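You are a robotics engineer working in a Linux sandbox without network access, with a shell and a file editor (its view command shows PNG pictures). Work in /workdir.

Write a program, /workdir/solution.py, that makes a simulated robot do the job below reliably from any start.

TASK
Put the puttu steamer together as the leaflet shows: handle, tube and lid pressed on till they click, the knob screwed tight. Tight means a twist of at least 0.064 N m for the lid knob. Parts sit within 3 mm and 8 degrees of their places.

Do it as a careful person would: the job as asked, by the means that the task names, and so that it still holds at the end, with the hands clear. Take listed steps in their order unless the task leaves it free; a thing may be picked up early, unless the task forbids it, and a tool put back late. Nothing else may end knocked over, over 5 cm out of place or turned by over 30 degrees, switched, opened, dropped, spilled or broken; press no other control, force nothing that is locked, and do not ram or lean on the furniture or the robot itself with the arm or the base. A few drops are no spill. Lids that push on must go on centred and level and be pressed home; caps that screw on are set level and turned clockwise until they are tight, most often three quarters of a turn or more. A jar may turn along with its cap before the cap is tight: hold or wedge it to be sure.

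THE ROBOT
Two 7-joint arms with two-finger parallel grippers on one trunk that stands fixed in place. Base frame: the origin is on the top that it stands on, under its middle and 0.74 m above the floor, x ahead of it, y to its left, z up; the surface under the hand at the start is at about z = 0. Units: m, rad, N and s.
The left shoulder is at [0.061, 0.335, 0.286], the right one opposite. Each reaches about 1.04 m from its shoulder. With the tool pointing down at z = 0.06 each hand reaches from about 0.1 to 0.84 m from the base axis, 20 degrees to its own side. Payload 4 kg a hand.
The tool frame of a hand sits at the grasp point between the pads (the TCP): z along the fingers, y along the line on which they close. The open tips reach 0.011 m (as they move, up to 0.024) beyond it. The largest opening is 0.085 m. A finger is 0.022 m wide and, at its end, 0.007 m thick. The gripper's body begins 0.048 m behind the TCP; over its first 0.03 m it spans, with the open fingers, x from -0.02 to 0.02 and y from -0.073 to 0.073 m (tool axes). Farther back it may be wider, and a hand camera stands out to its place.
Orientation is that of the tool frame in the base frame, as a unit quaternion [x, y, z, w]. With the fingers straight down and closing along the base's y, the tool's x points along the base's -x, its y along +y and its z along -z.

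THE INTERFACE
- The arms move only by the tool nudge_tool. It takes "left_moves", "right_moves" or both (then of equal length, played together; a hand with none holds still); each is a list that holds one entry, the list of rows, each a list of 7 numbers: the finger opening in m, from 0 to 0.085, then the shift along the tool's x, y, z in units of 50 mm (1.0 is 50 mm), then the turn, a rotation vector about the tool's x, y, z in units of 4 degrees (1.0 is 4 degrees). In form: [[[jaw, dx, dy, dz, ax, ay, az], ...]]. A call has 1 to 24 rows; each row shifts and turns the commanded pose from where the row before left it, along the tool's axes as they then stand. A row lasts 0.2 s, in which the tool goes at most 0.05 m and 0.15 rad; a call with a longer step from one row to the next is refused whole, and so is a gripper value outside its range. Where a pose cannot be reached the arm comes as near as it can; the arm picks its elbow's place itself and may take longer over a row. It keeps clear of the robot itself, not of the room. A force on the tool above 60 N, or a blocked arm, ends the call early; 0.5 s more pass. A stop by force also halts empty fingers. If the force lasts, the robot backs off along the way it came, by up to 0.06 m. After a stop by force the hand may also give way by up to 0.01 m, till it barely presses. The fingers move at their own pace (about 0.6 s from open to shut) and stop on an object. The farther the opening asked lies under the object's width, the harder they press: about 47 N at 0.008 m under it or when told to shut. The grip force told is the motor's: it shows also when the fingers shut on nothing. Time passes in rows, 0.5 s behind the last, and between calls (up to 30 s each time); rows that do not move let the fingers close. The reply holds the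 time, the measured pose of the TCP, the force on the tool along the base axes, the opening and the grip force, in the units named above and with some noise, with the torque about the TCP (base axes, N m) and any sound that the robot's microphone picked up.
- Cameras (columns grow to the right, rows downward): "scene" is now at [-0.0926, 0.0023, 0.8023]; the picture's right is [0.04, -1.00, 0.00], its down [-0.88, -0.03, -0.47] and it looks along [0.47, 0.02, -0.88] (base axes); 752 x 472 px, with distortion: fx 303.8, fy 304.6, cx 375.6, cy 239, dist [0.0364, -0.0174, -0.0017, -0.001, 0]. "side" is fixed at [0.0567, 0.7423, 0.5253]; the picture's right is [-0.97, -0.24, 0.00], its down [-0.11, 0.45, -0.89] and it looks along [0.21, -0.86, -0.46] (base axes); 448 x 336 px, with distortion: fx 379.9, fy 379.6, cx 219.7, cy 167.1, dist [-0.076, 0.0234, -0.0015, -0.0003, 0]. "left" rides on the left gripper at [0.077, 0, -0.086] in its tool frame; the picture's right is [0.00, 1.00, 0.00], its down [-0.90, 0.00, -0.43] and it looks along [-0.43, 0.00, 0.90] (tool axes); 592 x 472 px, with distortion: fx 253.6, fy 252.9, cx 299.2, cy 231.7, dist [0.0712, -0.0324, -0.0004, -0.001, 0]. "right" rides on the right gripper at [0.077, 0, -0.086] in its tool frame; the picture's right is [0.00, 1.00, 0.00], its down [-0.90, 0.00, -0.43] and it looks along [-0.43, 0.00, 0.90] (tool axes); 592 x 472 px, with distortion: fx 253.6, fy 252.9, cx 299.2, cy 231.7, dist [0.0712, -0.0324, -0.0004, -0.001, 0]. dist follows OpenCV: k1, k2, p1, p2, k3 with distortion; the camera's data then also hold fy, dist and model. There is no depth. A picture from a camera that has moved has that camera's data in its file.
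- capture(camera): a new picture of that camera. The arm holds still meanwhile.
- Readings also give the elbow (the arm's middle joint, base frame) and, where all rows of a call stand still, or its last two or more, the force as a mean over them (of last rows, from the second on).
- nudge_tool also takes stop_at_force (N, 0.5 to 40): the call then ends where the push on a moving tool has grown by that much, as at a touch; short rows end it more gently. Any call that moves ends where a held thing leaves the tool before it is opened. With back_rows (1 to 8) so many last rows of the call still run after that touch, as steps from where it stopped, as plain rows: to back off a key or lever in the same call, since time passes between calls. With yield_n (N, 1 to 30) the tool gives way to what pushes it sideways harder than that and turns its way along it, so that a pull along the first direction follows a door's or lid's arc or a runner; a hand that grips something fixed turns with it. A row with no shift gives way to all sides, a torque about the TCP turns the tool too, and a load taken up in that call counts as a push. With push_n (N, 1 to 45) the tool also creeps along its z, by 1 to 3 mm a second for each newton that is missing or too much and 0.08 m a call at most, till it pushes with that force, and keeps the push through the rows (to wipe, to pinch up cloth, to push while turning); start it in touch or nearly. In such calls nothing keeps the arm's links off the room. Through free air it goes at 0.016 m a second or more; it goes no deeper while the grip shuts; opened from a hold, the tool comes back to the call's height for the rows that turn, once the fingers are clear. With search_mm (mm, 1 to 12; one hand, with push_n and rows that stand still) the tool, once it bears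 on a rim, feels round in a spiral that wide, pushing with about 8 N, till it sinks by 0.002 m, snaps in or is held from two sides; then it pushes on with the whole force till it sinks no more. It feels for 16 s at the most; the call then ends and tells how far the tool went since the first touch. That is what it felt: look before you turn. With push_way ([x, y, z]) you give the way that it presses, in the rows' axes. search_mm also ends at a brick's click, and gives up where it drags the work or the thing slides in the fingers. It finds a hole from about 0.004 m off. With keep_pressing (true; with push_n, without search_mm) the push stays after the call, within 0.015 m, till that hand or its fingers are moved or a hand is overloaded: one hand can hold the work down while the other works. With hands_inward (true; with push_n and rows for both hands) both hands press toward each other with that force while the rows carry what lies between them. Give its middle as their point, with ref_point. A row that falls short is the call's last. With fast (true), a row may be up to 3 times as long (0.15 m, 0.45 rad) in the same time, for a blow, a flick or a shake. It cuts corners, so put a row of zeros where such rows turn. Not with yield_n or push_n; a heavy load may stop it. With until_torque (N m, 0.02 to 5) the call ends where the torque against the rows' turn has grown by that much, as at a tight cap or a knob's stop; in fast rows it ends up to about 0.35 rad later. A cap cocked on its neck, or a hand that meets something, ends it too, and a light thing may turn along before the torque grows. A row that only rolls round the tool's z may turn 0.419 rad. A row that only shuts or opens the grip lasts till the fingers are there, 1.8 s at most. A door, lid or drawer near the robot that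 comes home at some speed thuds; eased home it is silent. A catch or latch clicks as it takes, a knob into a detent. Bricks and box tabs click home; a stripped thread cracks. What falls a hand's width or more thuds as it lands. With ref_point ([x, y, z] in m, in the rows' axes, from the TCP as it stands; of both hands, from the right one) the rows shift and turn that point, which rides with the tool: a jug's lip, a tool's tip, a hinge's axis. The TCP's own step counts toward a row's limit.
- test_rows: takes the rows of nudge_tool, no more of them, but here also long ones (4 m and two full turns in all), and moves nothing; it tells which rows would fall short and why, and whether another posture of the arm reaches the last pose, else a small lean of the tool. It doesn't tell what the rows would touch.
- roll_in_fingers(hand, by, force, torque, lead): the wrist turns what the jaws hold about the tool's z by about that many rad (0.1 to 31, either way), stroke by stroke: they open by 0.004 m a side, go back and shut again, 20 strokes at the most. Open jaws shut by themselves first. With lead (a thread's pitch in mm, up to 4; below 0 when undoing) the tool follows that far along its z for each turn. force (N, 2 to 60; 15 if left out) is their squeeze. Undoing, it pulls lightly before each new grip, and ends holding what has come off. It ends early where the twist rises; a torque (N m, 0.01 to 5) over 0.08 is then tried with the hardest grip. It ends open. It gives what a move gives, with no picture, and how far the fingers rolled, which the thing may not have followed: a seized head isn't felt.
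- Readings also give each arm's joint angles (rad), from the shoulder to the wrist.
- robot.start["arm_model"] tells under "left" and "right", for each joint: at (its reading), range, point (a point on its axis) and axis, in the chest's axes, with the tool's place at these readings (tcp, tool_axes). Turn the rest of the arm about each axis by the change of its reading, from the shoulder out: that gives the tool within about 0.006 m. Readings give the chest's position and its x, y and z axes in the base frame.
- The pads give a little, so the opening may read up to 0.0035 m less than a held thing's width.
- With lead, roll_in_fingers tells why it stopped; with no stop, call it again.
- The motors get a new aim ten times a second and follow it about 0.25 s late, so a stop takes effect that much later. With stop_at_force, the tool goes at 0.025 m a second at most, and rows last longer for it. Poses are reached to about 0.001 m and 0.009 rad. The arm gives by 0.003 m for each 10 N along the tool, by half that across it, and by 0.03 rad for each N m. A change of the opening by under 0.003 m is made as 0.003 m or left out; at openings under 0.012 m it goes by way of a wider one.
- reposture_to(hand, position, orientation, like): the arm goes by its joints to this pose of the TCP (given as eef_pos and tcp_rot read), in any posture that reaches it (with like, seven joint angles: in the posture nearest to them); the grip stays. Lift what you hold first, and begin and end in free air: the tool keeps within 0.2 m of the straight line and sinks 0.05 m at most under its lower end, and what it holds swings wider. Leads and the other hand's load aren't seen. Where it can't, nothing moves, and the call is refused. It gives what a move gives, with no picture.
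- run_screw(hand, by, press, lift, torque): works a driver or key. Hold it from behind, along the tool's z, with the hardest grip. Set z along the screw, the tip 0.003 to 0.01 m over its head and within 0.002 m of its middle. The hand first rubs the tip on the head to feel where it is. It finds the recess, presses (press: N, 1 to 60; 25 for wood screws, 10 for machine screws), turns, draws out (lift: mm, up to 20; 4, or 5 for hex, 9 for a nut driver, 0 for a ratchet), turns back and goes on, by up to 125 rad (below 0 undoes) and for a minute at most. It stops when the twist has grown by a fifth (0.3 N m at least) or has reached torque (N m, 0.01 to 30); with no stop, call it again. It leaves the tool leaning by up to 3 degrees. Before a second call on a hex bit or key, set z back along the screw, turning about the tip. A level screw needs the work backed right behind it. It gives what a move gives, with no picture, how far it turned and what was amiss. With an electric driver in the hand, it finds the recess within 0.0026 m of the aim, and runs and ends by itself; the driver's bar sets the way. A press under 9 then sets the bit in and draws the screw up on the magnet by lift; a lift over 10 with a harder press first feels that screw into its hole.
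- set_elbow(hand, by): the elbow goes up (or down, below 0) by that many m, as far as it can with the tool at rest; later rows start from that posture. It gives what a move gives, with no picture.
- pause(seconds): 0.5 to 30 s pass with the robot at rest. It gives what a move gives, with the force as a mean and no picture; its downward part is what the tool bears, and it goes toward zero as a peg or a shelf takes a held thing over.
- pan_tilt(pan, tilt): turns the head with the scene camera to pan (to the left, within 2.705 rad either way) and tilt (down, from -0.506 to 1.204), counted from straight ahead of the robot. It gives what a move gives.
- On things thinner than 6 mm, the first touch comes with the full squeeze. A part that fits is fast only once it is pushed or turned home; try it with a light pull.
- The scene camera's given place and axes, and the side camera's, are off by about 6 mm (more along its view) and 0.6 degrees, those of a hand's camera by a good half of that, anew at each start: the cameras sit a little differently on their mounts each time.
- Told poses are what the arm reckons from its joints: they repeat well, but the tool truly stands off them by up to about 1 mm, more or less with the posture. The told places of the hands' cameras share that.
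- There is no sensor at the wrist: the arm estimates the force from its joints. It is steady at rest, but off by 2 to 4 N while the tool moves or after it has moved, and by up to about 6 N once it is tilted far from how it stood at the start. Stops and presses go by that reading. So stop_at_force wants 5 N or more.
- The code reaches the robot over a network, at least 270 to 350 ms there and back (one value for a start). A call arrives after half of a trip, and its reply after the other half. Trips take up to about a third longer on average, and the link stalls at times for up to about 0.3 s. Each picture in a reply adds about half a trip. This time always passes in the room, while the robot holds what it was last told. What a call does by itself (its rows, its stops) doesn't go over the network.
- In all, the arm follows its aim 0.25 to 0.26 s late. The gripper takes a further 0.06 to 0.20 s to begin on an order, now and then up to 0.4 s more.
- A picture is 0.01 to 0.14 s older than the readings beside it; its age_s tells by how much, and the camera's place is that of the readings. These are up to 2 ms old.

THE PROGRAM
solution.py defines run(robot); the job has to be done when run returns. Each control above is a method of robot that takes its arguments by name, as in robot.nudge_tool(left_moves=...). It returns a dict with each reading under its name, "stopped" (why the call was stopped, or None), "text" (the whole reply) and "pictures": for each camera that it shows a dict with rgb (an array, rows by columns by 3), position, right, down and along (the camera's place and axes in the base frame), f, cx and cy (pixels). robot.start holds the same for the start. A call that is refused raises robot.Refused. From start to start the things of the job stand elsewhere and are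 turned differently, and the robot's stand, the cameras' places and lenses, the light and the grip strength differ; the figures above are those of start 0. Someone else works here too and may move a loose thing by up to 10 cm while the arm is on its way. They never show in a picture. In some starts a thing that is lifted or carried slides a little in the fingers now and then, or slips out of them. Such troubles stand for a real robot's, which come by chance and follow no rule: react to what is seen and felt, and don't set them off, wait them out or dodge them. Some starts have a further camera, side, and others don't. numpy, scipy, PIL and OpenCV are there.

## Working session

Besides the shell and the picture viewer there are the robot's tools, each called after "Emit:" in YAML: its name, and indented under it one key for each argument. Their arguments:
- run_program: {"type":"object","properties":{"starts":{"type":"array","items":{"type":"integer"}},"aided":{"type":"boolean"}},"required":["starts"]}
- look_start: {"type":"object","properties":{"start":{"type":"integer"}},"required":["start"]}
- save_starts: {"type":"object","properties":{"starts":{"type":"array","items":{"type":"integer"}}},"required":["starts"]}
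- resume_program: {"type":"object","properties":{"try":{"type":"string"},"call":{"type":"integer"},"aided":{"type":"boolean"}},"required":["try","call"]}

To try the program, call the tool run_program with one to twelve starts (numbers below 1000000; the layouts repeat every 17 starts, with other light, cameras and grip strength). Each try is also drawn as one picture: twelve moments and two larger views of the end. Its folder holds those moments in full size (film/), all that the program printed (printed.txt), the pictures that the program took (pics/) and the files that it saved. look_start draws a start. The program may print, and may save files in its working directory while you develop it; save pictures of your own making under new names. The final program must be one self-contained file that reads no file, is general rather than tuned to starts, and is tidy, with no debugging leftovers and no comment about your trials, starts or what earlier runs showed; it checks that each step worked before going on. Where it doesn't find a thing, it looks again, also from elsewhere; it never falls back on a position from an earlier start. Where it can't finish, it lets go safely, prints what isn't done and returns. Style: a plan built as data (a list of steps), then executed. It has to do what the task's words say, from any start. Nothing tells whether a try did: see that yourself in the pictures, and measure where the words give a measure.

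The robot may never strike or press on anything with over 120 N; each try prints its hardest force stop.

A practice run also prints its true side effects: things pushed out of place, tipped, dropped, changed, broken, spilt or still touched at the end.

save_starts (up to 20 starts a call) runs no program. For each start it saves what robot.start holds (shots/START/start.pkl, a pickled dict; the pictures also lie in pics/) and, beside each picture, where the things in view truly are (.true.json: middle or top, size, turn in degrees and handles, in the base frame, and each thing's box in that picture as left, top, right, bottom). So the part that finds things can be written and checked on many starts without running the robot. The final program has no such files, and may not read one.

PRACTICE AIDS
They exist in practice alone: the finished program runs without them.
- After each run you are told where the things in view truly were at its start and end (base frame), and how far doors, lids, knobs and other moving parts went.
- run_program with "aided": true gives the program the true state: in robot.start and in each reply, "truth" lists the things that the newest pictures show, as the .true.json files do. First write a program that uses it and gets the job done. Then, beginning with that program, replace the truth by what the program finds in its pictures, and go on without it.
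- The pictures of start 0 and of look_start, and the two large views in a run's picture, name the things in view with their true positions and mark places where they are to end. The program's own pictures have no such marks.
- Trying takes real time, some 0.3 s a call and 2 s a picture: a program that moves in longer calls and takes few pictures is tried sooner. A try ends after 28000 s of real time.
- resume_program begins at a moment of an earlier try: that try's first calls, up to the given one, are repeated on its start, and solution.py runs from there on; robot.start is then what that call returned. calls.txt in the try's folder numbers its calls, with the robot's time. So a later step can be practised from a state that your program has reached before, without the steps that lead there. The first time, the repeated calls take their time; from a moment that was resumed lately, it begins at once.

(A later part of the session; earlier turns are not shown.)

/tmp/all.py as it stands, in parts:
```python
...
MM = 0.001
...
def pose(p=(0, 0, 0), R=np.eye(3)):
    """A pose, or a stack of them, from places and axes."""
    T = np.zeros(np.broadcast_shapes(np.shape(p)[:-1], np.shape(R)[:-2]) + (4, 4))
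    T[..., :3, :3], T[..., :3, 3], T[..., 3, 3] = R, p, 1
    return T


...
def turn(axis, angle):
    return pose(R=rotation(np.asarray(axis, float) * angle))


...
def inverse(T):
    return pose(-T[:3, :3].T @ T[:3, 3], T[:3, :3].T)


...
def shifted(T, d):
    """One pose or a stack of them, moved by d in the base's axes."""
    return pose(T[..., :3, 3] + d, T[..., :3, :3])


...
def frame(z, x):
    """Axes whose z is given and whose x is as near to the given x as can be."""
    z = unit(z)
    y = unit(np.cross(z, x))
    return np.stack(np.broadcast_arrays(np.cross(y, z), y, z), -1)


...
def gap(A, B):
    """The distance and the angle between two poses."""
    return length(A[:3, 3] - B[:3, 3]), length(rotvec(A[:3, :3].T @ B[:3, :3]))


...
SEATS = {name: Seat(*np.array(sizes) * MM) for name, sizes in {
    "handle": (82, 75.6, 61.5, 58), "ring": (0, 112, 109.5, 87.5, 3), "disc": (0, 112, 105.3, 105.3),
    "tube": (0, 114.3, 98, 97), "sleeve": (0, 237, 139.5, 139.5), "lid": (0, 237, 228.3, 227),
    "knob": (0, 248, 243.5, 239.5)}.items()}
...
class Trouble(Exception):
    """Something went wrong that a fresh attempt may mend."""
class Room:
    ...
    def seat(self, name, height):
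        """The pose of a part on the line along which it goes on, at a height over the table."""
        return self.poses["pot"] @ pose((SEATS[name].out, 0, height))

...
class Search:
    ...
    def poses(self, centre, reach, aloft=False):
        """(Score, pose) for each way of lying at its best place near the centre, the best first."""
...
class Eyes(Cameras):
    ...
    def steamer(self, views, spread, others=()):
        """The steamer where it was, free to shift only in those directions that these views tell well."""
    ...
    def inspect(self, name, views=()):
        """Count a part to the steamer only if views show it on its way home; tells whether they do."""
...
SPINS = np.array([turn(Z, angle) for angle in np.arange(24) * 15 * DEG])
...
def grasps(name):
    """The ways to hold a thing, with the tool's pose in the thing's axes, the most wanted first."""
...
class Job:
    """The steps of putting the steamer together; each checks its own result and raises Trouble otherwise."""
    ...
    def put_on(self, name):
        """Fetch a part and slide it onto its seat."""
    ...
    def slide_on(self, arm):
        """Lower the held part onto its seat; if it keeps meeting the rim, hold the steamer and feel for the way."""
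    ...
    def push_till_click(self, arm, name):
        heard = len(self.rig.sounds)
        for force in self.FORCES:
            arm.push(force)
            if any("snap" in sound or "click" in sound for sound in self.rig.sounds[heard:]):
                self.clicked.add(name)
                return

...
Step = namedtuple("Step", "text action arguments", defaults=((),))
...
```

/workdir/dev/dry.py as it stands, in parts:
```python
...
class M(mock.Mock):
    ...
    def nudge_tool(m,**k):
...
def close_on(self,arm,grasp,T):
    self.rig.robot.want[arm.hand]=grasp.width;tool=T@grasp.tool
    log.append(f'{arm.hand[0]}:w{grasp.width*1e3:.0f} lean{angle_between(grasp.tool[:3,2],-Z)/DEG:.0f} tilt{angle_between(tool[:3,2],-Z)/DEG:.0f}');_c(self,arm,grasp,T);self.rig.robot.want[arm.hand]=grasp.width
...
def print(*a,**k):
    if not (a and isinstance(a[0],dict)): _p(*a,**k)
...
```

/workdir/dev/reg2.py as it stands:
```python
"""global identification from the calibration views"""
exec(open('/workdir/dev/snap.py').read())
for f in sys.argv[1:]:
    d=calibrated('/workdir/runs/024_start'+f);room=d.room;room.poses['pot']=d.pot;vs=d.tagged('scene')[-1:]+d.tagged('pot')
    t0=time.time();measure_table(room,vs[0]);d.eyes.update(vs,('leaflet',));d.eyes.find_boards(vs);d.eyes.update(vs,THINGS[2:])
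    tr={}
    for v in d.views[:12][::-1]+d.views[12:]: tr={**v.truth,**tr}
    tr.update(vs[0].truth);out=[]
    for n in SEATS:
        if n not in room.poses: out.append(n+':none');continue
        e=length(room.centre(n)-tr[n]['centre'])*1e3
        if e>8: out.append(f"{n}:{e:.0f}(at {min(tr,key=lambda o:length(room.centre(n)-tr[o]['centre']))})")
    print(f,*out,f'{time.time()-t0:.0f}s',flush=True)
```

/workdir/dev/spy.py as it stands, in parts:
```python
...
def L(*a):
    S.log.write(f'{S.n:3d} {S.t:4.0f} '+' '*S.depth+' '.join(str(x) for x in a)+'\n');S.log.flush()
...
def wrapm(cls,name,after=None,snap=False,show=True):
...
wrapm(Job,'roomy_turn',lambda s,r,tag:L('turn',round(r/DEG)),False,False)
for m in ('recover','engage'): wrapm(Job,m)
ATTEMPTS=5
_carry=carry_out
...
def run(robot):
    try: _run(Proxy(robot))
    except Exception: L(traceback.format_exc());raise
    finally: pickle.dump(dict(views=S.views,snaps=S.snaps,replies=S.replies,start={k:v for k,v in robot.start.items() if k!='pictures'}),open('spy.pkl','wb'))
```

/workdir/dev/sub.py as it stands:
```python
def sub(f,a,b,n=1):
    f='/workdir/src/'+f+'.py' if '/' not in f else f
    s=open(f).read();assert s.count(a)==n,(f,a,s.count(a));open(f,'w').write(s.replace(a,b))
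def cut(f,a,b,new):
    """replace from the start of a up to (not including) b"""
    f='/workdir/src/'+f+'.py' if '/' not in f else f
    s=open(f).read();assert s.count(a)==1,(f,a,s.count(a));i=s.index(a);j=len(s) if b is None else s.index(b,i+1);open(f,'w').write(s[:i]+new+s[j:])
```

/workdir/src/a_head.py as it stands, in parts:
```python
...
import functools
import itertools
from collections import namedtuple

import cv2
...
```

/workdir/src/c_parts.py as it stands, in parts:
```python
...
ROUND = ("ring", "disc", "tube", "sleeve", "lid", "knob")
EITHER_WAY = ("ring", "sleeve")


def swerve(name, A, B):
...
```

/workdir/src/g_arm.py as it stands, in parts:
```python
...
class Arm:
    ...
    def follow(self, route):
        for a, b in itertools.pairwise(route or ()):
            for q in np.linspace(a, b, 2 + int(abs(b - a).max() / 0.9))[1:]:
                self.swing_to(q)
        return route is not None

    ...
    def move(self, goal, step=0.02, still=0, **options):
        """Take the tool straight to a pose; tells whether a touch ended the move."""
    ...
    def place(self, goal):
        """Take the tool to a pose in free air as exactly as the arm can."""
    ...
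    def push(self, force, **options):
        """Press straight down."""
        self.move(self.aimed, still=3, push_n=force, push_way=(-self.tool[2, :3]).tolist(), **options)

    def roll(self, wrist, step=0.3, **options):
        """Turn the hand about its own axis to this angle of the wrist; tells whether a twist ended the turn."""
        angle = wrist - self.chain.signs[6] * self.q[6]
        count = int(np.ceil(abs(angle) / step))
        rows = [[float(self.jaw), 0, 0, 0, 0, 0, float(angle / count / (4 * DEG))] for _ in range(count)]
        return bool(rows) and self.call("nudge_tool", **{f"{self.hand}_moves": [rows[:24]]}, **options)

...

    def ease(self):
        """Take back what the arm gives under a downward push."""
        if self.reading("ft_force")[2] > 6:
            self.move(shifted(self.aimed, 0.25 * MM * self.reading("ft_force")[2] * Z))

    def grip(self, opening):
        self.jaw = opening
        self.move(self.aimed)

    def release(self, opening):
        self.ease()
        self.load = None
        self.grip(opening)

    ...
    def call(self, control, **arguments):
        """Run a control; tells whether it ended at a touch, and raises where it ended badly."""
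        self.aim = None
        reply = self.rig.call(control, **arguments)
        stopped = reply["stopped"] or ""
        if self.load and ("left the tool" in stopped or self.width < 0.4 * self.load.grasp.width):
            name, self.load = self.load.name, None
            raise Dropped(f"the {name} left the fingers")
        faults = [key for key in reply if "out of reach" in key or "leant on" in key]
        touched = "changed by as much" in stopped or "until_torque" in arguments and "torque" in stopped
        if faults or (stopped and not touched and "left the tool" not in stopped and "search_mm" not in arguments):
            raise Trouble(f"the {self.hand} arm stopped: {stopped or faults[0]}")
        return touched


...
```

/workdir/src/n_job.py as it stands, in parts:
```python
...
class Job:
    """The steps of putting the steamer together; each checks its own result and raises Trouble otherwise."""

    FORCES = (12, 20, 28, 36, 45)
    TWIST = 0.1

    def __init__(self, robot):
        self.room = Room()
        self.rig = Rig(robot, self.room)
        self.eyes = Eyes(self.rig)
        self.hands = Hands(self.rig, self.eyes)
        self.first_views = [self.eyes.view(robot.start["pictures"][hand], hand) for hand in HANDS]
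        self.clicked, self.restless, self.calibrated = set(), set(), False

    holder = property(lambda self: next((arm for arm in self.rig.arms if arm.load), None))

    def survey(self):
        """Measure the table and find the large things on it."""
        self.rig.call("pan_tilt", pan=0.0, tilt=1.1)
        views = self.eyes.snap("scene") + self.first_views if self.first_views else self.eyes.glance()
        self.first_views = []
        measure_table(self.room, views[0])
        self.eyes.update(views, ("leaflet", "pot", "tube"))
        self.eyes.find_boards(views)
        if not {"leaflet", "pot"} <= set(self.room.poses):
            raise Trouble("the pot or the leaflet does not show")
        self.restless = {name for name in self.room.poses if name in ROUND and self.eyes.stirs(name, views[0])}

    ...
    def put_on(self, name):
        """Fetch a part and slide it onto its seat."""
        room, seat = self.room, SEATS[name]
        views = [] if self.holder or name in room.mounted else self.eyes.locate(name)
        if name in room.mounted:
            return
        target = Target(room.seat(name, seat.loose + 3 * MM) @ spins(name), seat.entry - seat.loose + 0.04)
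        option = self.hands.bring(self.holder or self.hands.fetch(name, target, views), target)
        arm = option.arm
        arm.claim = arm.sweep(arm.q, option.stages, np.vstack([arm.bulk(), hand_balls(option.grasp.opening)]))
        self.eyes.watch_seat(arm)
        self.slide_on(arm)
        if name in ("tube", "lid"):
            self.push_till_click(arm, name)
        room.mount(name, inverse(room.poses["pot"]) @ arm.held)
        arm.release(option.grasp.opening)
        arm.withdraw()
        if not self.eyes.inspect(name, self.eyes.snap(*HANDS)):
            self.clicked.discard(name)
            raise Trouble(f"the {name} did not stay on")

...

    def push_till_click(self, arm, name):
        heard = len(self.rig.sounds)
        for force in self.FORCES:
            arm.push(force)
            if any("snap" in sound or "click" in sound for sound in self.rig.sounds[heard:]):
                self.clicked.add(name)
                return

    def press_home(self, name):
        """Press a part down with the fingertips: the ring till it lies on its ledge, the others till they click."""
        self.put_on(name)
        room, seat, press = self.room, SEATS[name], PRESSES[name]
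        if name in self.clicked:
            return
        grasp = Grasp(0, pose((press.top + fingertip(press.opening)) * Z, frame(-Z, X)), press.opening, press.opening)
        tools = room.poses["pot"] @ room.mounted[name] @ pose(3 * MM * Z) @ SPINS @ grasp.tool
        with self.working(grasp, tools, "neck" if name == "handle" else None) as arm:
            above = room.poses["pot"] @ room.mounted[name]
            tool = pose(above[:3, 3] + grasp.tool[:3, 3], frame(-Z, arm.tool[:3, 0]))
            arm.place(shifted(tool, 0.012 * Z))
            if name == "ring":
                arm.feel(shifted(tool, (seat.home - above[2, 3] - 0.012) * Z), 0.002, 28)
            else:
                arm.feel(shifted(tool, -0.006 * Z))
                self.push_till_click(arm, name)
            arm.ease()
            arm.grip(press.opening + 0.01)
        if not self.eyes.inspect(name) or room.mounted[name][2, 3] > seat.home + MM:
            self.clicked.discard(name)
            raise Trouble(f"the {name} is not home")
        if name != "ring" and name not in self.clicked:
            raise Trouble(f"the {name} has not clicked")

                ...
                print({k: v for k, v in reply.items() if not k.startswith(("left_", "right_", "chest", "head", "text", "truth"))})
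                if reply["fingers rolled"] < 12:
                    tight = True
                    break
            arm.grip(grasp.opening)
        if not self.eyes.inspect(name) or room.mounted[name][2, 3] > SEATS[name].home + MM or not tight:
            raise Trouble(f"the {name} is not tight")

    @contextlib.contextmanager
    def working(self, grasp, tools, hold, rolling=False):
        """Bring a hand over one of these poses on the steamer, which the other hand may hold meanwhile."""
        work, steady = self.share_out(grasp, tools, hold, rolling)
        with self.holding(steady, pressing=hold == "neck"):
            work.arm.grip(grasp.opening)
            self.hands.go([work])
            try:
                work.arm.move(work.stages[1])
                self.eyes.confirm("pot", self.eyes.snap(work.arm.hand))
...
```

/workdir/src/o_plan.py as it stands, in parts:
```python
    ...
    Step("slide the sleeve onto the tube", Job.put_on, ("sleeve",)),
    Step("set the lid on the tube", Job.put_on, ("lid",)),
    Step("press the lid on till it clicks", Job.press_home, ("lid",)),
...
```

```bash
cd /workdir; export OMP_NUM_THREADS=1 OPENBLAS_NUM_THREADS=1; PYTHONPATH=dev python - <<'E'
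from sub import *
cut('g_arm','''    def roll(self, wrist''','''    def ease(self):''','''    def centre_wrist(self):
        self.follow([self.q, np.r_[self.q[:6], 0]])

''')
sub('g_arm','''        touched = "changed by as much" in stopped or "until_torque" in arguments and "torque" in stopped
''','''        touched = "changed by as much" in stopped or "torque grew" in stopped
''')
sub('n_job','''    FORCES = (12, 20, 28, 36, 45)
    TWIST = 0.1
''','''    FORCES = (12, 20, 28, 36, 45)
    STROKE, THREAD = 2.35, 8 * np.pi
    # Both are far over the 0.064 N m asked for, since the wrist's reading wanders by more than that.
    FIRM_TWIST, LEAST_TWIST = 0.35, 0.2
''')
sub('n_job','''        self.clicked, self.restless, self.calibrated = set(), set(), False
''','''        self.restless, self.calibrated = set(), False
        self.sounds = {name: [] for name in SEATS}
''')
sub('n_job','''    def survey(self):''','''    def listen(self, name):
        """From now on, put what is heard down to this part."""
        self.rig.sounds = self.sounds[name]

    def clicked(self, name):
        """Whether a part was heard to click home, and not to pop off since."""
        heard = re.findall("snap|click|pop", " ".join(self.sounds[name]))
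        return bool(heard) and heard[-1] != "pop"

    def survey(self):''')
sub('a_head','import itertools\n','import itertools\nimport re\n')
sub('n_job','''        self.slide_on(arm)
        if name in ("tube", "lid"):''','''        self.sounds[name].clear()
        self.listen(name)
        self.slide_on(arm)
        if name in ("tube", "lid"):''')
sub('n_job','''            self.clicked.discard(name)
            raise Trouble(f"the {name} did not stay on")''','''            raise Trouble(f"the {name} did not stay on")''')
cut('n_job','''    def push_till_click''','''    def press_home''','''    def push_till_click(self, arm, name):
        """Press down ever harder till the part clicks; last of all a little harder than a push can be asked for."""
        for force in self.FORCES:
            if not self.clicked(name):
                arm.push(force)
        if not self.clicked(name):
            arm.move(shifted(arm.aimed, -2 * MM * Z), 0.5 * MM, still=3)

''')
sub('n_job','''        if name in self.clicked:
            return
''','''        if self.clicked(name) and room.mounted[name][2, 3] < seat.home + MM:
            return
''')
cut('n_job','''        if not self.eyes.inspect(name) or room.mounted[name][2, 3] > seat.home + MM:''','''    @contextlib.contextmanager
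    def working''','''        self.check_home(name)
        if name != "ring" and not self.clicked(name):
            raise Trouble(f"the {name} has not clicked")

    def check_home(self, name):
        if not self.eyes.inspect(name) or self.room.mounted[name][2, 3] > SEATS[name].home + MM:
            raise Trouble(f"the {name} is not home")

    def screw_tight(self, name):
        """Turn the knob down its stud, stroke by stroke, till it stalls; the other hand holds the steamer."""
        self.put_on(name)
        self.listen("lid")
        room, grasp = self.room, grasps(name)[0]
        tools = room.poses["pot"] @ room.mounted[name] @ SPINS @ grasp.tool
        with self.working(grasp, tools, "stack", rolling=True) as arm:
            arm.centre_wrist()
            tool = pose(room.seat(name, SEATS[name].home)[:3, 3] + grasp.tool[:3, 3], frame(-Z, arm.tool[:3, 0]))
            tool = tool @ turn(Z, -self.STROKE / 2)
            self.hands.close_on(arm, grasp, tool @ inverse(grasp.tool))
            total = stalls = 0
            while stalls < 3 and total < 1.6 * self.THREAD:
                angle, stopped = self.stroke(arm, tool, self.FIRM_TWIST if total < self.THREAD + 2 else self.LEAST_TWIST)
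                total, stalls = total + angle, stalls + 1 if stopped and angle < 0.3 else 0
                arm.release(grasp.opening)
        self.check_home(name)
        if stalls < 3 or not self.clicked("lid"):
            raise Trouble(f"the {name} is not tight")

    def stroke(self, arm, tool, limit):
        """Grip the knob and turn it, pressing so that the lid stays on; the angle, and whether the twist ended it."""
        if arm.jaw:
            arm.place(tool)
            arm.grip(0)
        self.push_till_click(arm, "lid")
        stopped = arm.move(arm.aimed @ turn(Z, self.STROKE), push_n=8, until_torque=limit)
        return gap(tool, arm.tool)[1], stopped

''')
E
grep -n "clicked" src/*.py | cut -c1-150; cat dev/dry.py | cut -c1-250
```

```text
src/n_job.py:28:    def clicked(self, name):
src/n_job.py:156:            if not self.clicked(name):
src/n_job.py:158:        if not self.clicked(name):
src/n_job.py:165:        if self.clicked(name) and room.mounted[name][2, 3] < seat.home + MM:
src/n_job.py:181:        if name != "ring" and not self.clicked(name):
src/n_job.py:182:            raise Trouble(f"the {name} has not clicked")
src/n_job.py:205:        if stalls < 3 or not self.clicked("lid"):
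"""Offline run of the whole plan with perfect eyes and a kinematic robot."""
exec(open('/workdir/dev/data.py').read())
import mock
W=pickle.load(open('/workdir/dev/worlds.pkl','rb'))
class M(mock.Mock):
    want=0
    def pause(m,seconds): m.r['time_s']+=seconds;return dict(m.r)
    def capture(m,camera): m.pics+=1;return {'pictures':{camera:m.start['pictures'][camera]}}
    def nudge_tool(m,**k):
        try: r=super().nudge_tool(**k)
        except AssertionError: return dict(m.r,**{'out of reach':1})
        for h in HANDS:
            if h+'_moves' in k and k[h+'_moves'][0][-1][0]==0: r[h+'_gripper_width']=m.r[h+'_gripper_width']=m.want.get(h,0)
            elif h+'_moves' in k and m.shut.get(h): m.want[h]=0
            if h+'_moves' in k: m.shut[h]=k[h+'_moves'][0][-1][0]==0
            if m.C[h].slack(np.array(m.r[h+'_joint angles']))<0: print('   LIMIT',h,np.array(m.r[h+'_joint angles']))
        r['heard']='snap' if 'push_n' in k else None
        return r
    def roll_in_fingers(m,**k): return dict(m.r,**{'fingers rolled':3})
def fakeview(self,picture,camera):
    T=self.rig.arms[HANDS.index(camera)].tool@LENS if camera in HANDS else np.eye(4)
    return types.SimpleNamespace(pose=T,eye=T[:3,3])
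Cameras.view=fakeview
def measure_table(room,view): room.back,room.right,room.left=world['table']
def update(self,views,names=(),near=None):
    if near is None: self.room.poses.update({k:world['poses'][k] for k in names if k not in self.room.mounted and k not in self.room.poses})
Eyes.update=update
def find_boards(self,views): self.room.boards=world['boards']
Eyes.find_boards=find_boards
def calibrate(self):
    for arm in self.rig.arms:
        own,target=[],self.room.poses['pot'][:3,3]+0.08*Z
        for _ in range(4): own.append(self.look(target,0.2,(15,35,50),unlike(own,target,roll=1.2),'pot',arm))
    return self.glance()
Eyes.calibrate=calibrate
def study(self,name,place):
    views=[]
    for _ in range(2): views.append(self.look(place,0.15+self.room.shape(name).radius,(10,25,40),unlike(views,place),name))
    return views
Eyes.study=study;Eyes.stirs=lambda s,k,v:n==6;Eyes.spot=lambda *a,**k:None;Eyes.confirm=lambda *a:None;Eyes.gauge=lambda *a,**k:None
def examine(self,name,views):
    s=SEATS[name];self.room.mount(name,pose((s.out,0,s.home if name in seen else s.loose)));seen.add(name);return True
Eyes.examine=examine
_c=Hands.close_on
def close_on(self,arm,grasp,T):
    self.rig.robot.want[arm.hand]=grasp.width;tool=T@grasp.tool
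    log.append(f'{arm.hand[0]}:w{grasp.width*1e3:.0f} lean{angle_between(grasp.tool[:3,2],-Z)/DEG:.0f} tilt{angle_between(tool[:3,2],-Z)/DEG:.0f}');_c(self,arm,grasp,T);self.rig.robot.want[arm.hand]=grasp.width
Hands.close_on=close_on
_p=print
def print(*a,**k):
    if not (a and isinstance(a[0],dict)): _p(*a,**k)
ATTEMPTS=2
_r=Job.roomy_turn
def roomy(s):
    a=_r(s);log.append(f'turn{a/DEG:.0f}');return a
Job.roomy_turn=roomy
for n in map(int,sys.argv[1:]):
    world=W[n];seen=set();m=M(types.SimpleNamespace(**globals()),n);m.want={};m.shut={};m.pics=0;job=Job(m);log=[];t00=time.process_time()
    for step in PLAN:
        t0=time.process_time();ok=carry_out(job,step)
        if step.arguments: log.append(f'[{step.arguments[0]} {time.process_time()-t0:.0f}s]')
        if not ok: log.append('FAILED');break
    print(n,' '.join(log),f"| calls {m.calls} pics {m.pics} sim {m.r['time_s']:.0f} cpu {time.process_time()-t00:.0f}",flush=True)
```

```bash
cd /workdir; export OMP_NUM_THREADS=1 OPENBLAS_NUM_THREADS=1; PYTHONPATH=dev python - <<'E'
from sub import *
cut('n_job','''    def listen(self, name):''','''    def clicked(self''','')
sub('n_job','self.sounds = {name: [] for name in SEATS}','self.sounds = {}')
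sub('n_job','" ".join(self.sounds[name]))','" ".join(self.sounds.get(name, ())))')
sub('n_job','''        self.sounds[name].clear()
        self.listen(name)
''','''        if name in CLICKING:
            self.rig.sounds = self.sounds[name] = []
''')
sub('n_job','''        self.listen("lid")
''','')
sub('n_job','''if name != "ring" and not self.clicked(name):''','''if name in CLICKING and not self.clicked(name):''')
sub('c_parts','''EITHER_WAY = ("ring", "sleeve")
''','''EITHER_WAY = ("ring", "sleeve")
CLICKING = ("handle", "tube", "lid")
''')
sub('o_plan','''    Step("set the lid on the tube"''','''    Step("see that the tube is still home", Job.press_home, ("tube",)),
    Step("set the lid on the tube"''')
sub('/workdir/dev/dry.py','''    def nudge_tool(m,**k):
''','''    def nudge_tool(m,**k):
        if 'until_torque' in k:
            m.strokes=getattr(m,'strokes',0)+1
            if m.strokes>2: return dict(m.r,stopped='the torque grew')
''')
sub('/workdir/dev/spy.py',"for m in ('recover','engage'): wrapm(Job,m)","for m in ('recover','engage'): wrapm(Job,m)\nwrapm(Job,'stroke',lambda s,r,tag,arm,*a:L('stroke',round(r[0],2),r[1],np.round(arm.q[2:],2).tolist()),False,False)")
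sub('/workdir/dev/spy.py',"ATTEMPTS=5","ATTEMPTS=6")
sub('/workdir/dev/spy.py',"    finally: pickle.dump(","    finally: import resource;L('rss',resource.getrusage(0).ru_maxrss//1024,'cpu',time.process_time());pickle.dump(")
E
dev/build.sh dev/spy.py; /usr/bin/time -f %MkB python dev/dry.py 0 1 2>&1 | tail -5 | cut -c1-400;  /usr/bin/time -f %MkB python dev/reg2.py 0; free -m | head -2; cat dev/build.sh
```

```text
bash: line 398: /usr/bin/time: No such file or directory
               total        used        free      shared  buff/cache   available
Mem:            3984         282        3779          13          94        3702
#!/bin/bash
# usage: dev/build.sh [extra files appended]
cd /workdir; cat src/*.py "$@" > solution.pybash: /usr/bin/time: No such file or directory
```

```bash
cd /workdir; export OMP_NUM_THREADS=1 OPENBLAS_NUM_THREADS=1; cat > /tmp/rss.py <<'E'
import sys,resource,runpy
sys.argv=sys.argv[1:];sys.path.insert(0,'/workdir/dev');runpy.run_path(sys.argv[0],run_name='__main__');print('rss MB',resource.getrusage(0).ru_maxrss//1024)
E
python /tmp/rss.py dev/dry.py 0 1 2>&1 | tail -5 | cut -c1-400 &  python /tmp/rss.py dev/reg2.py 0; wait
```

```text
0 23s
rss MB 371
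0 [tube 0s] turn0 l:w26 lean0 tilt0 [handle 1s] r:w46 lean25 tilt25 [handle 1s] l:w7 lean0 tilt0 [ring 1s] [ring 0s] r:w12 lean0 tilt0 [disc 1s] l:w52 lean60 tilt35 [tube 1s] [tube 0s] r:w60 lean0 tilt0 [sleeve 1s] [tube 0s] r:w59 lean0 tilt0 [lid 1s] [lid 0s] l:w26 lean0 tilt0 [knob 1s] r:w52 lean70 tilt70 l:w26 lean0 tilt0 [knob 1s] | calls 331 pics 104 sim 615 cpu 10
1 [tube 0s] turn0 r:w26 lean20 tilt20 [handle 1s] r:w46 lean25 tilt25 [handle 1s] l:w7 lean0 tilt0 [ring 2s] [ring 1s] l:w12 lean0 tilt0 [disc 1s] l:w52 lean60 tilt33 [tube 1s] [tube 0s] r:w60 lean0 tilt11 [sleeve 1s] [tube 0s] r:w59 lean0 tilt0 [lid 1s] [lid 0s] r:w15 lean160 tilt20 l:w26 lean0 tilt71 [knob 2s] r:w52 lean70 tilt70 l:w26 lean0 tilt0 [knob 1s] | calls 328 pics 108 sim 603 cpu 14
rss MB 249
```

Emit:
run_program:
  starts: [40,25,31,33,22,26,28,19]
  aided: true

```text
start 40: the program ran to its end; ended at 1236 s after 616 calls; force stops 1, the hardest at 67 N; side effects: none; picture: runs/032_start40/film.png
truly, at the start (base frame, m): puttu pot middle [0.259, -0.092, 0.056], turned 13.0 degrees; gasket ring middle [0.192, 0.098, 0.013], turned -146.0 degrees; steam disc middle [0.441, 0.082, 0.023], turned 161.0 degrees; wooden grip sleeve middle [0.396, -0.383, 0.039], turned 164.0 degrees; puttu tube middle [0.42, 0.184, 0.037], turned -59.0 degrees; tube lid middle [0.266, -0.445, 0.021], turned 9.0 degrees; lid knob middle [0.323, -0.293, 0.011], turned 46.0 degrees; pot handle middle [0.211, -0.323, 0.021], turned -120.0 degrees; puttu steamer leaflet middle [0.616, -0.276, 0.133], turned -91.0 degrees; parts board middle [0.325, 0.128, 0.005], turned -94.0 degrees; parts board middle [0.32, -0.386, 0.005], turned -91.0 degrees
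truly, at the end (base frame, m): puttu pot middle [0.263, -0.091, 0.056], turned 11.0 degrees; gasket ring middle [0.251, -0.093, 0.093], turned 138.0 degrees; steam disc middle [0.252, -0.094, 0.118], turned 127.0 degrees; wooden grip sleeve middle [0.251, -0.093, 0.169], turned -137.0 degrees; puttu tube middle [0.251, -0.094, 0.167], turned -82.0 degrees; tube lid middle [0.251, -0.094, 0.238], turned -23.0 degrees; lid knob middle [0.251, -0.094, 0.251], turned 28.0 degrees; pot handle middle [0.378, -0.068, 0.069], turned 12.0 degrees
keep the tube from rolling away: the tube left the fingers
set the tube over the neck: the right arm stopped: right hand out of reach, approached as far as the arm can
take the hands clear: the right arm stopped: stopped (right hand): the force on the tool passed its limit at 67 N (the readings are from after the stop); the commanded pose is now the measured one
The steamer is put together.

start 25: the program ran to its end; ended at 987 s after 533 calls; force stops 0; side effects: none; picture: runs/032_start25/film.png
truly, at the start (base frame, m): puttu pot middle [0.308, -0.072, 0.056], turned 177.0 degrees; gasket ring middle [0.354, 0.256, 0.013], turned 121.0 degrees; steam disc middle [0.326, 0.088, 0.023], turned 133.0 degrees; wooden grip sleeve middle [0.442, -0.276, 0.039], turned 152.0 degrees; puttu tube middle [0.41, 0.15, 0.038], turned 51.0 degrees; tube lid middle [0.442, -0.394, 0.018], turned 100.0 degrees; lid knob middle [0.144, -0.366, 0.011], turned -34.0 degrees; pot handle middle [0.304, -0.24, 0.021], turned -143.0 degrees; parts board middle [0.334, 0.165, 0.005], turned -88.0 degrees; parts board middle [0.325, -0.32, 0.005], turned -90.0 degrees; puttu steamer leaflet middle [0.616, -0.073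, 0.133], turned -93.0 degrees
truly, at the end (base frame, m): 
set the knob on its stud: the fingers did not close on the thing as planned
set the knob on its stud: the fingers did not close on the thing as planned
set the knob on its stud: no hand can get at the knob
set the knob on its stud: no hand can get at the knob
set the knob on its stud: no hand can get at the knob
set the knob on its stud: no hand can get at the knob
Not done: set the knob on its stud; screw the knob tight

start 31: the program ran to its end; ended at 800 s after 412 calls; force stops 0; side effects: none; picture: runs/032_start31/film.png
truly, at the start (base frame, m): puttu pot middle [0.288, 0.098, 0.056], turned -135.0 degrees; gasket ring middle [0.391, 0.276, 0.015], turned 76.0 degrees; steam disc middle [0.286, 0.418, 0.023], turned 99.0 degrees; wooden grip sleeve middle [0.339, -0.087, 0.039], turned 62.0 degrees; puttu tube middle [0.243, 0.298, 0.038], turned 100.0 degrees; tube lid middle [0.307, -0.258, 0.02], turned -95.0 degrees; lid knob middle [0.347, -0.332, 0.012], turned -109.0 degrees; pot handle middle [0.174, -0.087, 0.021], turned 19.0 degrees; puttu steamer leaflet middle [0.578, -0.046, 0.133], turned -91.0 degrees; parts board middle [0.275, -0.17, 0.005], turned -90.0 degrees; parts board middle [0.29, 0.337, 0.005], turned -91.0 degrees
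truly, at the end (base frame, m): puttu pot middle [0.295, 0.1, 0.056], turned -140.0 degrees; gasket ring middle [0.391, 0.276, 0.015], turned 76.0 degrees; steam disc middle [0.286, 0.418, 0.023], turned 99.0 degrees; wooden grip sleeve middle [0.339, -0.087, 0.039], turned 62.0 degrees; puttu tube middle [0.243, 0.298, 0.038], turned 100.0 degrees; tube lid middle [0.307, -0.258, 0.02], turned -95.0 degrees; lid knob middle [0.347, -0.332, 0.012], turned -109.0 degrees; pot handle middle [0.204, 0.025, 0.067], turned -140.0 degrees
press the handle on till it clicks: the handle is not home
press the handle on till it clicks: the handle has not clicked
press the handle on till it clicks: the handle is not home
press the handle on till it clicks: the handle has not clicked
press the handle on till it clicks: the handle has not clicked
press the handle on till it clicks: the handle has not clicked
Not done: press the handle on till it clicks; set the gasket on the neck; push the gasket down onto its ledge; lay the steam disc on the neck; set the tube over the neck; press the tube on till it clicks; slide the sleeve onto the tube; see that the tube is still home; set the lid on the tube; press the lid on till it clicks; set the knob on its stud; screw the knob tight

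start 33: the program ran to its end; ended at 1170 s after 614 calls; force stops 0; side effects: none; picture: runs/032_start33/film.png
truly, at the start (base frame, m): puttu pot middle [0.231, 0.06, 0.056], turned 138.0 degrees; gasket ring middle [0.301, 0.242, 0.015], turned 130.0 degrees; steam disc middle [0.289, 0.376, 0.019], turned 42.0 degrees; wooden grip sleeve middle [0.396, -0.162, 0.039], turned 14.0 degrees; puttu tube middle [0.444, 0.243, 0.036], turned 135.0 degrees; tube lid middle [0.403, -0.288, 0.021], turned 144.0 degrees; lid knob middle [0.232, -0.316, 0.012], turned 150.0 degrees; pot handle middle [0.19, -0.161, 0.019], turned -146.0 degrees; parts board middle [0.325, 0.28, 0.005], turned -90.0 degrees; puttu steamer leaflet middle [0.601, -0.127, 0.133], turned -94.0 degrees; parts board middle [0.325, -0.22, 0.005], turned -90.0 degrees
truly, at the end (base frame, m): puttu pot middle [0.236, 0.062, 0.056], turned 112.0 degrees; gasket ring middle [0.24, 0.052, 0.093], turned 132.0 degrees; steam disc middle [0.24, 0.052, 0.118], turned -86.0 degrees; wooden grip sleeve middle [0.24, 0.051, 0.169], turned 60.0 degrees; puttu tube middle [0.24, 0.052, 0.167], turned 54.0 degrees; tube lid middle [0.24, 0.052, 0.238], turned -151.0 degrees; lid knob middle [0.24, 0.052, 0.251], turned 82.0 degrees; pot handle middle [0.192, 0.172, 0.069], turned 111.0 degrees
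The steamer is put together.

start 22: the program ran to its end; ended at 1444 s after 741 calls; force stops 0; side effects: none; picture: runs/032_start22/film.png
truly, at the start (base frame, m): puttu pot middle [0.2, 0.119, 0.056], turned 35.0 degrees; gasket ring middle [0.358, 0.24, 0.013], turned -103.0 degrees; steam disc middle [0.17, 0.407, 0.023], turned 48.0 degrees; wooden grip sleeve middle [0.348, -0.211, 0.039], turned 180.0 degrees; puttu tube middle [0.412, 0.399, 0.035], turned 22.0 degrees; tube lid middle [0.263, -0.265, 0.018], turned -165.0 degrees; lid knob middle [0.346, -0.11, 0.021], turned 177.0 degrees; pot handle middle [0.164, -0.21, 0.021], turned 113.0 degrees; puttu steamer leaflet middle [0.549, 0.012, 0.133], turned -98.0 degrees; parts board middle [0.275, -0.17, 0.005], turned -90.0 degrees; parts board middle [0.275, 0.33, 0.005], turned -90.0 degrees
truly, at the end (base frame, m): puttu pot middle [0.199, 0.116, 0.056], turned 5.0 degrees; gasket ring middle [0.188, 0.116, 0.093], turned -79.0 degrees; steam disc middle [0.188, 0.116, 0.118], turned 85.0 degrees; wooden grip sleeve middle [0.187, 0.115, 0.169], turned -177.0 degrees; puttu tube middle [0.188, 0.116, 0.167], turned 48.0 degrees; tube lid middle [0.188, 0.116, 0.238], turned 114.0 degrees; lid knob middle [0.188, 0.116, 0.251], turned -138.0 degrees; pot handle middle [0.317, 0.126, 0.069], turned 4.0 degrees
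set the handle on its tab: the handle left the fingers
set the handle on its tab: the handle or the steamer is not where it was
set the handle on its tab: the handle left the fingers
The steamer is put together.

start 26: the program ran to its end; ended at 1298 s after 664 calls; force stops 0; side effects: none; picture: runs/032_start26/film.png
truly, at the start (base frame, m): puttu pot middle [0.238, 0.03, 0.056], turned -175.0 degrees; gasket ring middle [0.394, 0.286, 0.015], turned -25.0 degrees; steam disc middle [0.323, 0.163, 0.023], turned -41.0 degrees; wooden grip sleeve middle [0.395, -0.203, 0.039], turned -118.0 degrees; puttu tube middle [0.246, 0.338, 0.036], turned 156.0 degrees; tube lid middle [0.174, -0.176, 0.021], turned 148.0 degrees; lid knob middle [0.277, -0.281, 0.021], turned 66.0 degrees; pot handle middle [0.284, -0.184, 0.021], turned 172.0 degrees; puttu steamer leaflet middle [0.569, -0.096, 0.133], turned -91.0 degrees; parts board middle [0.281, -0.241, 0.005], turned -100.0 degrees; parts board middle [0.264, 0.263, 0.005], turned -104.0 degrees
truly, at the end (base frame, m): puttu pot middle [0.171, 0.055, 0.056], turned 114.0 degrees; gasket ring middle [0.176, 0.044, 0.093], turned -76.0 degrees; steam disc middle [0.176, 0.044, 0.118], turned -72.0 degrees; wooden grip sleeve middle [0.175, 0.044, 0.169], turned -46.0 degrees; puttu tube middle [0.175, 0.044, 0.167], turned 64.0 degrees; tube lid middle [0.175, 0.044, 0.238], turned 178.0 degrees; lid knob middle [0.175, 0.044, 0.251], turned 67.0 degrees; pot handle middle [0.123, 0.162, 0.069], turned 114.0 degrees
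set the handle on its tab: the handle or the steamer is not where it was
set the handle on its tab: the hands cannot meet to pass the handle
set the handle on its tab: the hands cannot meet to pass the handle
The steamer is put together.

start 28: the program ran to its end; ended at 1521 s after 776 calls; force stops 0; side effects: none; picture: runs/032_start28/film.png
truly, at the start (base frame, m): puttu pot middle [0.307, -0.079, 0.056], turned 109.0 degrees; gasket ring middle [0.223, 0.101, 0.014], turned -155.0 degrees; steam disc middle [0.222, 0.214, 0.023], turned -13.0 degrees; wooden grip sleeve middle [0.426, -0.406, 0.036], turned 167.0 degrees; puttu tube middle [0.398, 0.168, 0.038], turned 140.0 degrees; tube lid middle [0.315, -0.394, 0.021], turned -73.0 degrees; lid knob middle [0.248, -0.41, 0.011], turned 71.0 degrees; pot handle middle [0.256, -0.271, 0.021], turned 38.0 degrees; parts board middle [0.32, -0.319, 0.005], turned -93.0 degrees; parts board middle [0.325, 0.182, 0.005], turned -88.0 degrees; puttu steamer leaflet middle [0.628, -0.104, 0.133], turned -89.0 degrees
truly, at the end (base frame, m): puttu pot middle [0.319, -0.089, 0.056], turned 88.0 degrees; gasket ring middle [0.319, -0.1, 0.093], turned -79.0 degrees; steam disc middle [0.318, -0.1, 0.118], turned -43.0 degrees; wooden grip sleeve middle [0.318, -0.1, 0.169], turned 47.0 degrees; puttu tube middle [0.319, -0.1, 0.167], turned -81.0 degrees; tube lid middle [0.319, -0.1, 0.238], turned -20.0 degrees; lid knob middle [0.319, -0.1, 0.251], turned 82.0 degrees; pot handle middle [0.322, 0.029, 0.069], turned 88.0 degrees
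set the gasket on the neck: the ring or the steamer is not where it was
set the gasket on the neck: the hands cannot meet to pass the ring
set the gasket on the neck: the hands cannot meet to pass the ring
slide the sleeve onto the tube: the sleeve left the fingers
set the lid on the tube: the lid left the fingers
The steamer is put together.

start 19: the program ran to its end; ended at 1159 s after 598 calls; force stops 0; side effects: none; picture: runs/032_start19/film.png
truly, at the start (base frame, m): puttu pot middle [0.232, -0.111, 0.056], turned -67.0 degrees; gasket ring middle [0.292, 0.123, 0.015], turned 54.0 degrees; steam disc middle [0.41, 0.093, 0.023], turned -100.0 degrees; wooden grip sleeve middle [0.321, -0.268, 0.035], turned -34.0 degrees; puttu tube middle [0.329, 0.223, 0.035], turned 170.0 degrees; tube lid middle [0.229, -0.297, 0.021], turned 70.0 degrees; lid knob middle [0.402, -0.35, 0.021], turned -108.0 degrees; pot handle middle [0.269, -0.454, 0.021], turned 82.0 degrees; puttu steamer leaflet middle [0.606, -0.296, 0.133], turned -89.0 degrees; parts board middle [0.325, -0.37, 0.005], turned -90.0 degrees; parts board middle [0.34, 0.13, 0.005], turned -87.0 degrees
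truly, at the end (base frame, m): puttu pot middle [0.2, -0.161, 0.056], turned -8.0 degrees; gasket ring middle [0.189, -0.159, 0.093], turned 48.0 degrees; steam disc middle [0.189, -0.159, 0.118], turned -140.0 degrees; wooden grip sleeve middle [0.189, -0.159, 0.169], turned -55.0 degrees; puttu tube middle [0.189, -0.159, 0.167], turned 28.0 degrees; tube lid middle [0.189, -0.159, 0.238], turned 52.0 degrees; lid knob middle [0.189, -0.159, 0.251], turned -112.0 degrees; pot handle middle [0.317, -0.176, 0.069], turned -7.0 degrees
The steamer is put together.
```

```bash
cd /workdir; grep -h rss runs/032_*/log.txt | tr -s ' ' | cut -c1-40 | tr '\n' ';'; echo; cat > dev/ar.sh <<'E'
#!/bin/bash
# ar.sh folder pattern before after
grep -B${3:-8} -A${4:-3} -E "$2" /workdir/runs/$1/log.txt | sed 's/lead999//g; s/l1.00 //g; s/nudge_tool //; s/stopped in row [0-9]* ([a-z]* hand): the force on the tool changed by as much.*/TOUCH/; s/stopped in row.*left the tool.*/LEFT/; s/stopped in row.*torque grew.*/TWIST/; s/stop_at_force/saf/; s/  */ /g' | cut -c1-${W:-180}
E
chmod +x dev/ar.sh; dev/ar.sh 032_start40 "PRINT" 9 2 | head -60; grep -h " stroke " runs/032_start40/log.txt | tr -s ' ' | cut -d' ' -f4- | tr '\n' ';' | cut -c1-900
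```

```text
598 1158 rss 298 cpu 114.52261175;741 1444 rss 365 cpu 146.503222543;533 987 rss 324 cpu 147.306811606;664 1298 rss 388 cpu 151.932616262;776 1521 rss 320 cpu 160.380007388;412 800 rss 297 cpu 95.098668293;614 1170 rss 296 cpu 111.871943297;616 1236 rss 383 cpu 122.164260859;
 7 9 = True
 7 9 ===== keep the tube from rolling away cpu5
 10 14 meas #7 tube 1 -> tube s0.42 w0.42 l0.58 ev101 lead113 @[415.8 184. 35.1] e[-3.2 -2. -1.9] tilt 93.1/92.0
 15 20 meas #9 tube 1 -> tube s0.59 w0.59 l0.60 ev309 lead244 @[415.2 185.7 36.1] e[-2.8 -3.3 -0.9] tilt 93.0/93.0
 17 25 > left {'saf': 9} z 41.0 F [-0.1 -1.7 -0.4] w 85.1 {}
 18 27 held left w51.5/52.0 lean60 tilt34 off [0.1 0.4 0.2]
 20 30 set_down left cpu6
 24 40 > reposture_to left {} z 241.1 F [0.1 1.3 2. ] w 5.3 {'stopped': 'stopped (left hand): the held thing left the tool; the commanded pose is now the measured one', 'heard': 't
 24 40 !! TROUBLE the tube left the fingers
 24 40 PRINT keep the tube from rolling away: the tube left the fingers
 24 40 recover cpu6
 24 40 ===== calibrate the cameras cpu6
--
269 519 = True [ 0. 0. 105.3]
269 519 ===== set the tube over the neck cpu78
269 519 locate tube cpu78
274 530 meas #58 tube 1 -> tube s0.54 w0.54 l0.55 ev175 lead124 @[270.4 344.3 28. ] e[-0.6 -0.7 0. ] tilt 91.4/91.0
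277 536 meas #59 tube 2 -> tube s0.54 w0.54 l0.60 ev413 lead262 @[270.4 344.7 27.7] e[-0.6 -0.3 -0.3] tilt 91.3/91.0
286 554 confirm #61 tube cpu81
286 554 . tube s0.55 w0.54 ev697 @[270.8 344.6 27.9] e[-0.2 -0.4 -0.1] tilt 91.5/91.0 3
287 556 > right {} z 60.6 F [-0.6 -1.5 -0.4] w 84.8 {'right hand out of reach, approached as far as the arm can': 'row 4 (row 4: the arm would meet the other arm; short by 0.006 m 
287 556 !! TROUBLE the right arm stopped: right hand out of reach, approached as far as the arm can
287 556 PRINT set the tube over the neck: the right arm stopped: right hand out of reach, approached as far as the arm can
287 556 recover cpu81
289 560 locate pot cpu81
--
595 1172 inspect knob cpu111
604 1189 examine #104 knob cpu111
604 1189 . pot s0.53 w0.51 ev897 @[310. -81.6 124.1] e[0.1 0. ] yaw+0.3 2
604 1189 . pot s0.56 w0.54 ev949 @[310.1 -81.7 124.1] e[ 0.1 -0. ] yaw+0.3 | knob s0.64 w0.61 ev145 @[251.6 -93.6 251.8] e[0.6 0.4 0.8] tilt 0.5/0.0 2
604 1189 . pot s0.56 w0.54 ev946 @[310.1 -81.7 124.1] e[ 0.1 -0. ] yaw+0.3 | knob s0.64 w0.61 ev143 @[251.6 -93.6 251.8] e[0.6 0.4 0.8] tilt 0.5/0.0 2
604 1189 . pot s0.55 w0.53 ev922 @[310. -81.6 124.1] e[0.1 0. ] yaw+0.3 | knob s0.25 w0.22 ev-23 @[252.6 -95.9 259.5] e[ 1.6 -1.9 8.5] tilt 14.0/0.0 2
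604 1189 = True [ 0. 0. 239.5]
604 1189 ===== take the hands clear cpu112
607 1209 > reposture_to right {} z 796.0 F [-1.6 -3.4 -3.3] w 85.1 {'stopped': 'stopped (right hand): the force on the tool passed its limit at 67 N (the readings are from after th
607 1209 PRINT take the hands clear: the right arm stopped: stopped (right hand): the force on the tool passed its limit at 67 N (the readings are from after the stop); the command
607 1209 recover cpu112
608 1210 > right {} z 779.9 F [-4.4 -3.9 -1.5] w 80.4 {'stops so far': '1, the hardest at 67 N'}
608 1210 locate pot cpu112
609 1213 > reposture_to right {} z 569.0 F [-2.5 -0.9 -1.4] w 80.4 {'stops so far': '1, the hardest at 67 N'}
610 1216 > reposture_to right {} z 339.0 F [0.6 0. 0.8] w 80.4 {'stops so far': '1, the hardest at 67 N'}
611 1217 > pause right {} z 339.4 F [ 0.4 -0.1 0.7] w 80.4 {'stops so far': '1, the hardest at 67 N'}
612 1217 meas #105 pot 1 -> pot s0.57 w0.57 l0.50 ev376 @[309.5 -81.9 130.8] e[-0.6 -0.5] yaw+0.5
613 1224 > reposture_to right {} z 300.4 F [-1.7 0.4 -0.9] w 80.4 {'stops so far': '1, the hardest at 67 N'}
614 1226 > pause right {} z 300.4 F [-1.4 0.7 -0.8] w 80.4 {'stops so far': '1, the hardest at 67 N'}
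615 1226 meas #106 pot 2 -> pot s0.54 w0.53 l0.51 ev823 lead496 @[309.7 -81.9 130.8] e[-0.4 -0.4] yaw+0.4
616 1236 > reposture_to right {} z 529.9 F [ 0.6 -1.9 -1.2] w 80.4 {'stops so far': '1, the hardest at 67 N'}
616 1236 PRINT The steamer is put together.
616 1236 rss 383 cpu 122.164260859
2.35 False [-0.4, 1.45, 0.17, 1.29, 1.04];2.35 False [-0.46, 1.46, 0.2, 1.29, 1.01];2.35 False [-0.5, 1.45, 0.22, 1.3, 1.0];2.35 False [-0.54, 1.45, 0.24, 1.31, 0.98];2.35 False [-0.57, 1.45, 0.25, 1.31, 0.97];2.35 False [-0.59, 1.45, 0.26, 1.31, 0.96];2.04 True [-0.54, 1.45, 0.23, 1.3, 0.68];2.35 False [-0.62, 1.45, 0.28, 1.31, 0.95];2.35 False [-0.64, 1.45, 0.28, 1.31, 0.95];2.34 False [-0.64, 1.45, 0.29, 1.31, 0.93];2.33 True [-0.64, 1.44, 0.28, 1.31, 0.92];0.03 True [-0.13, 1.46, 0.05, 1.28, -1.17];0.11 True [-0.15, 1.45, 0.06, 1.29, -1.1];0.09 True [-0.14, 1.46, 0.06, 1.28, -1.12];
```

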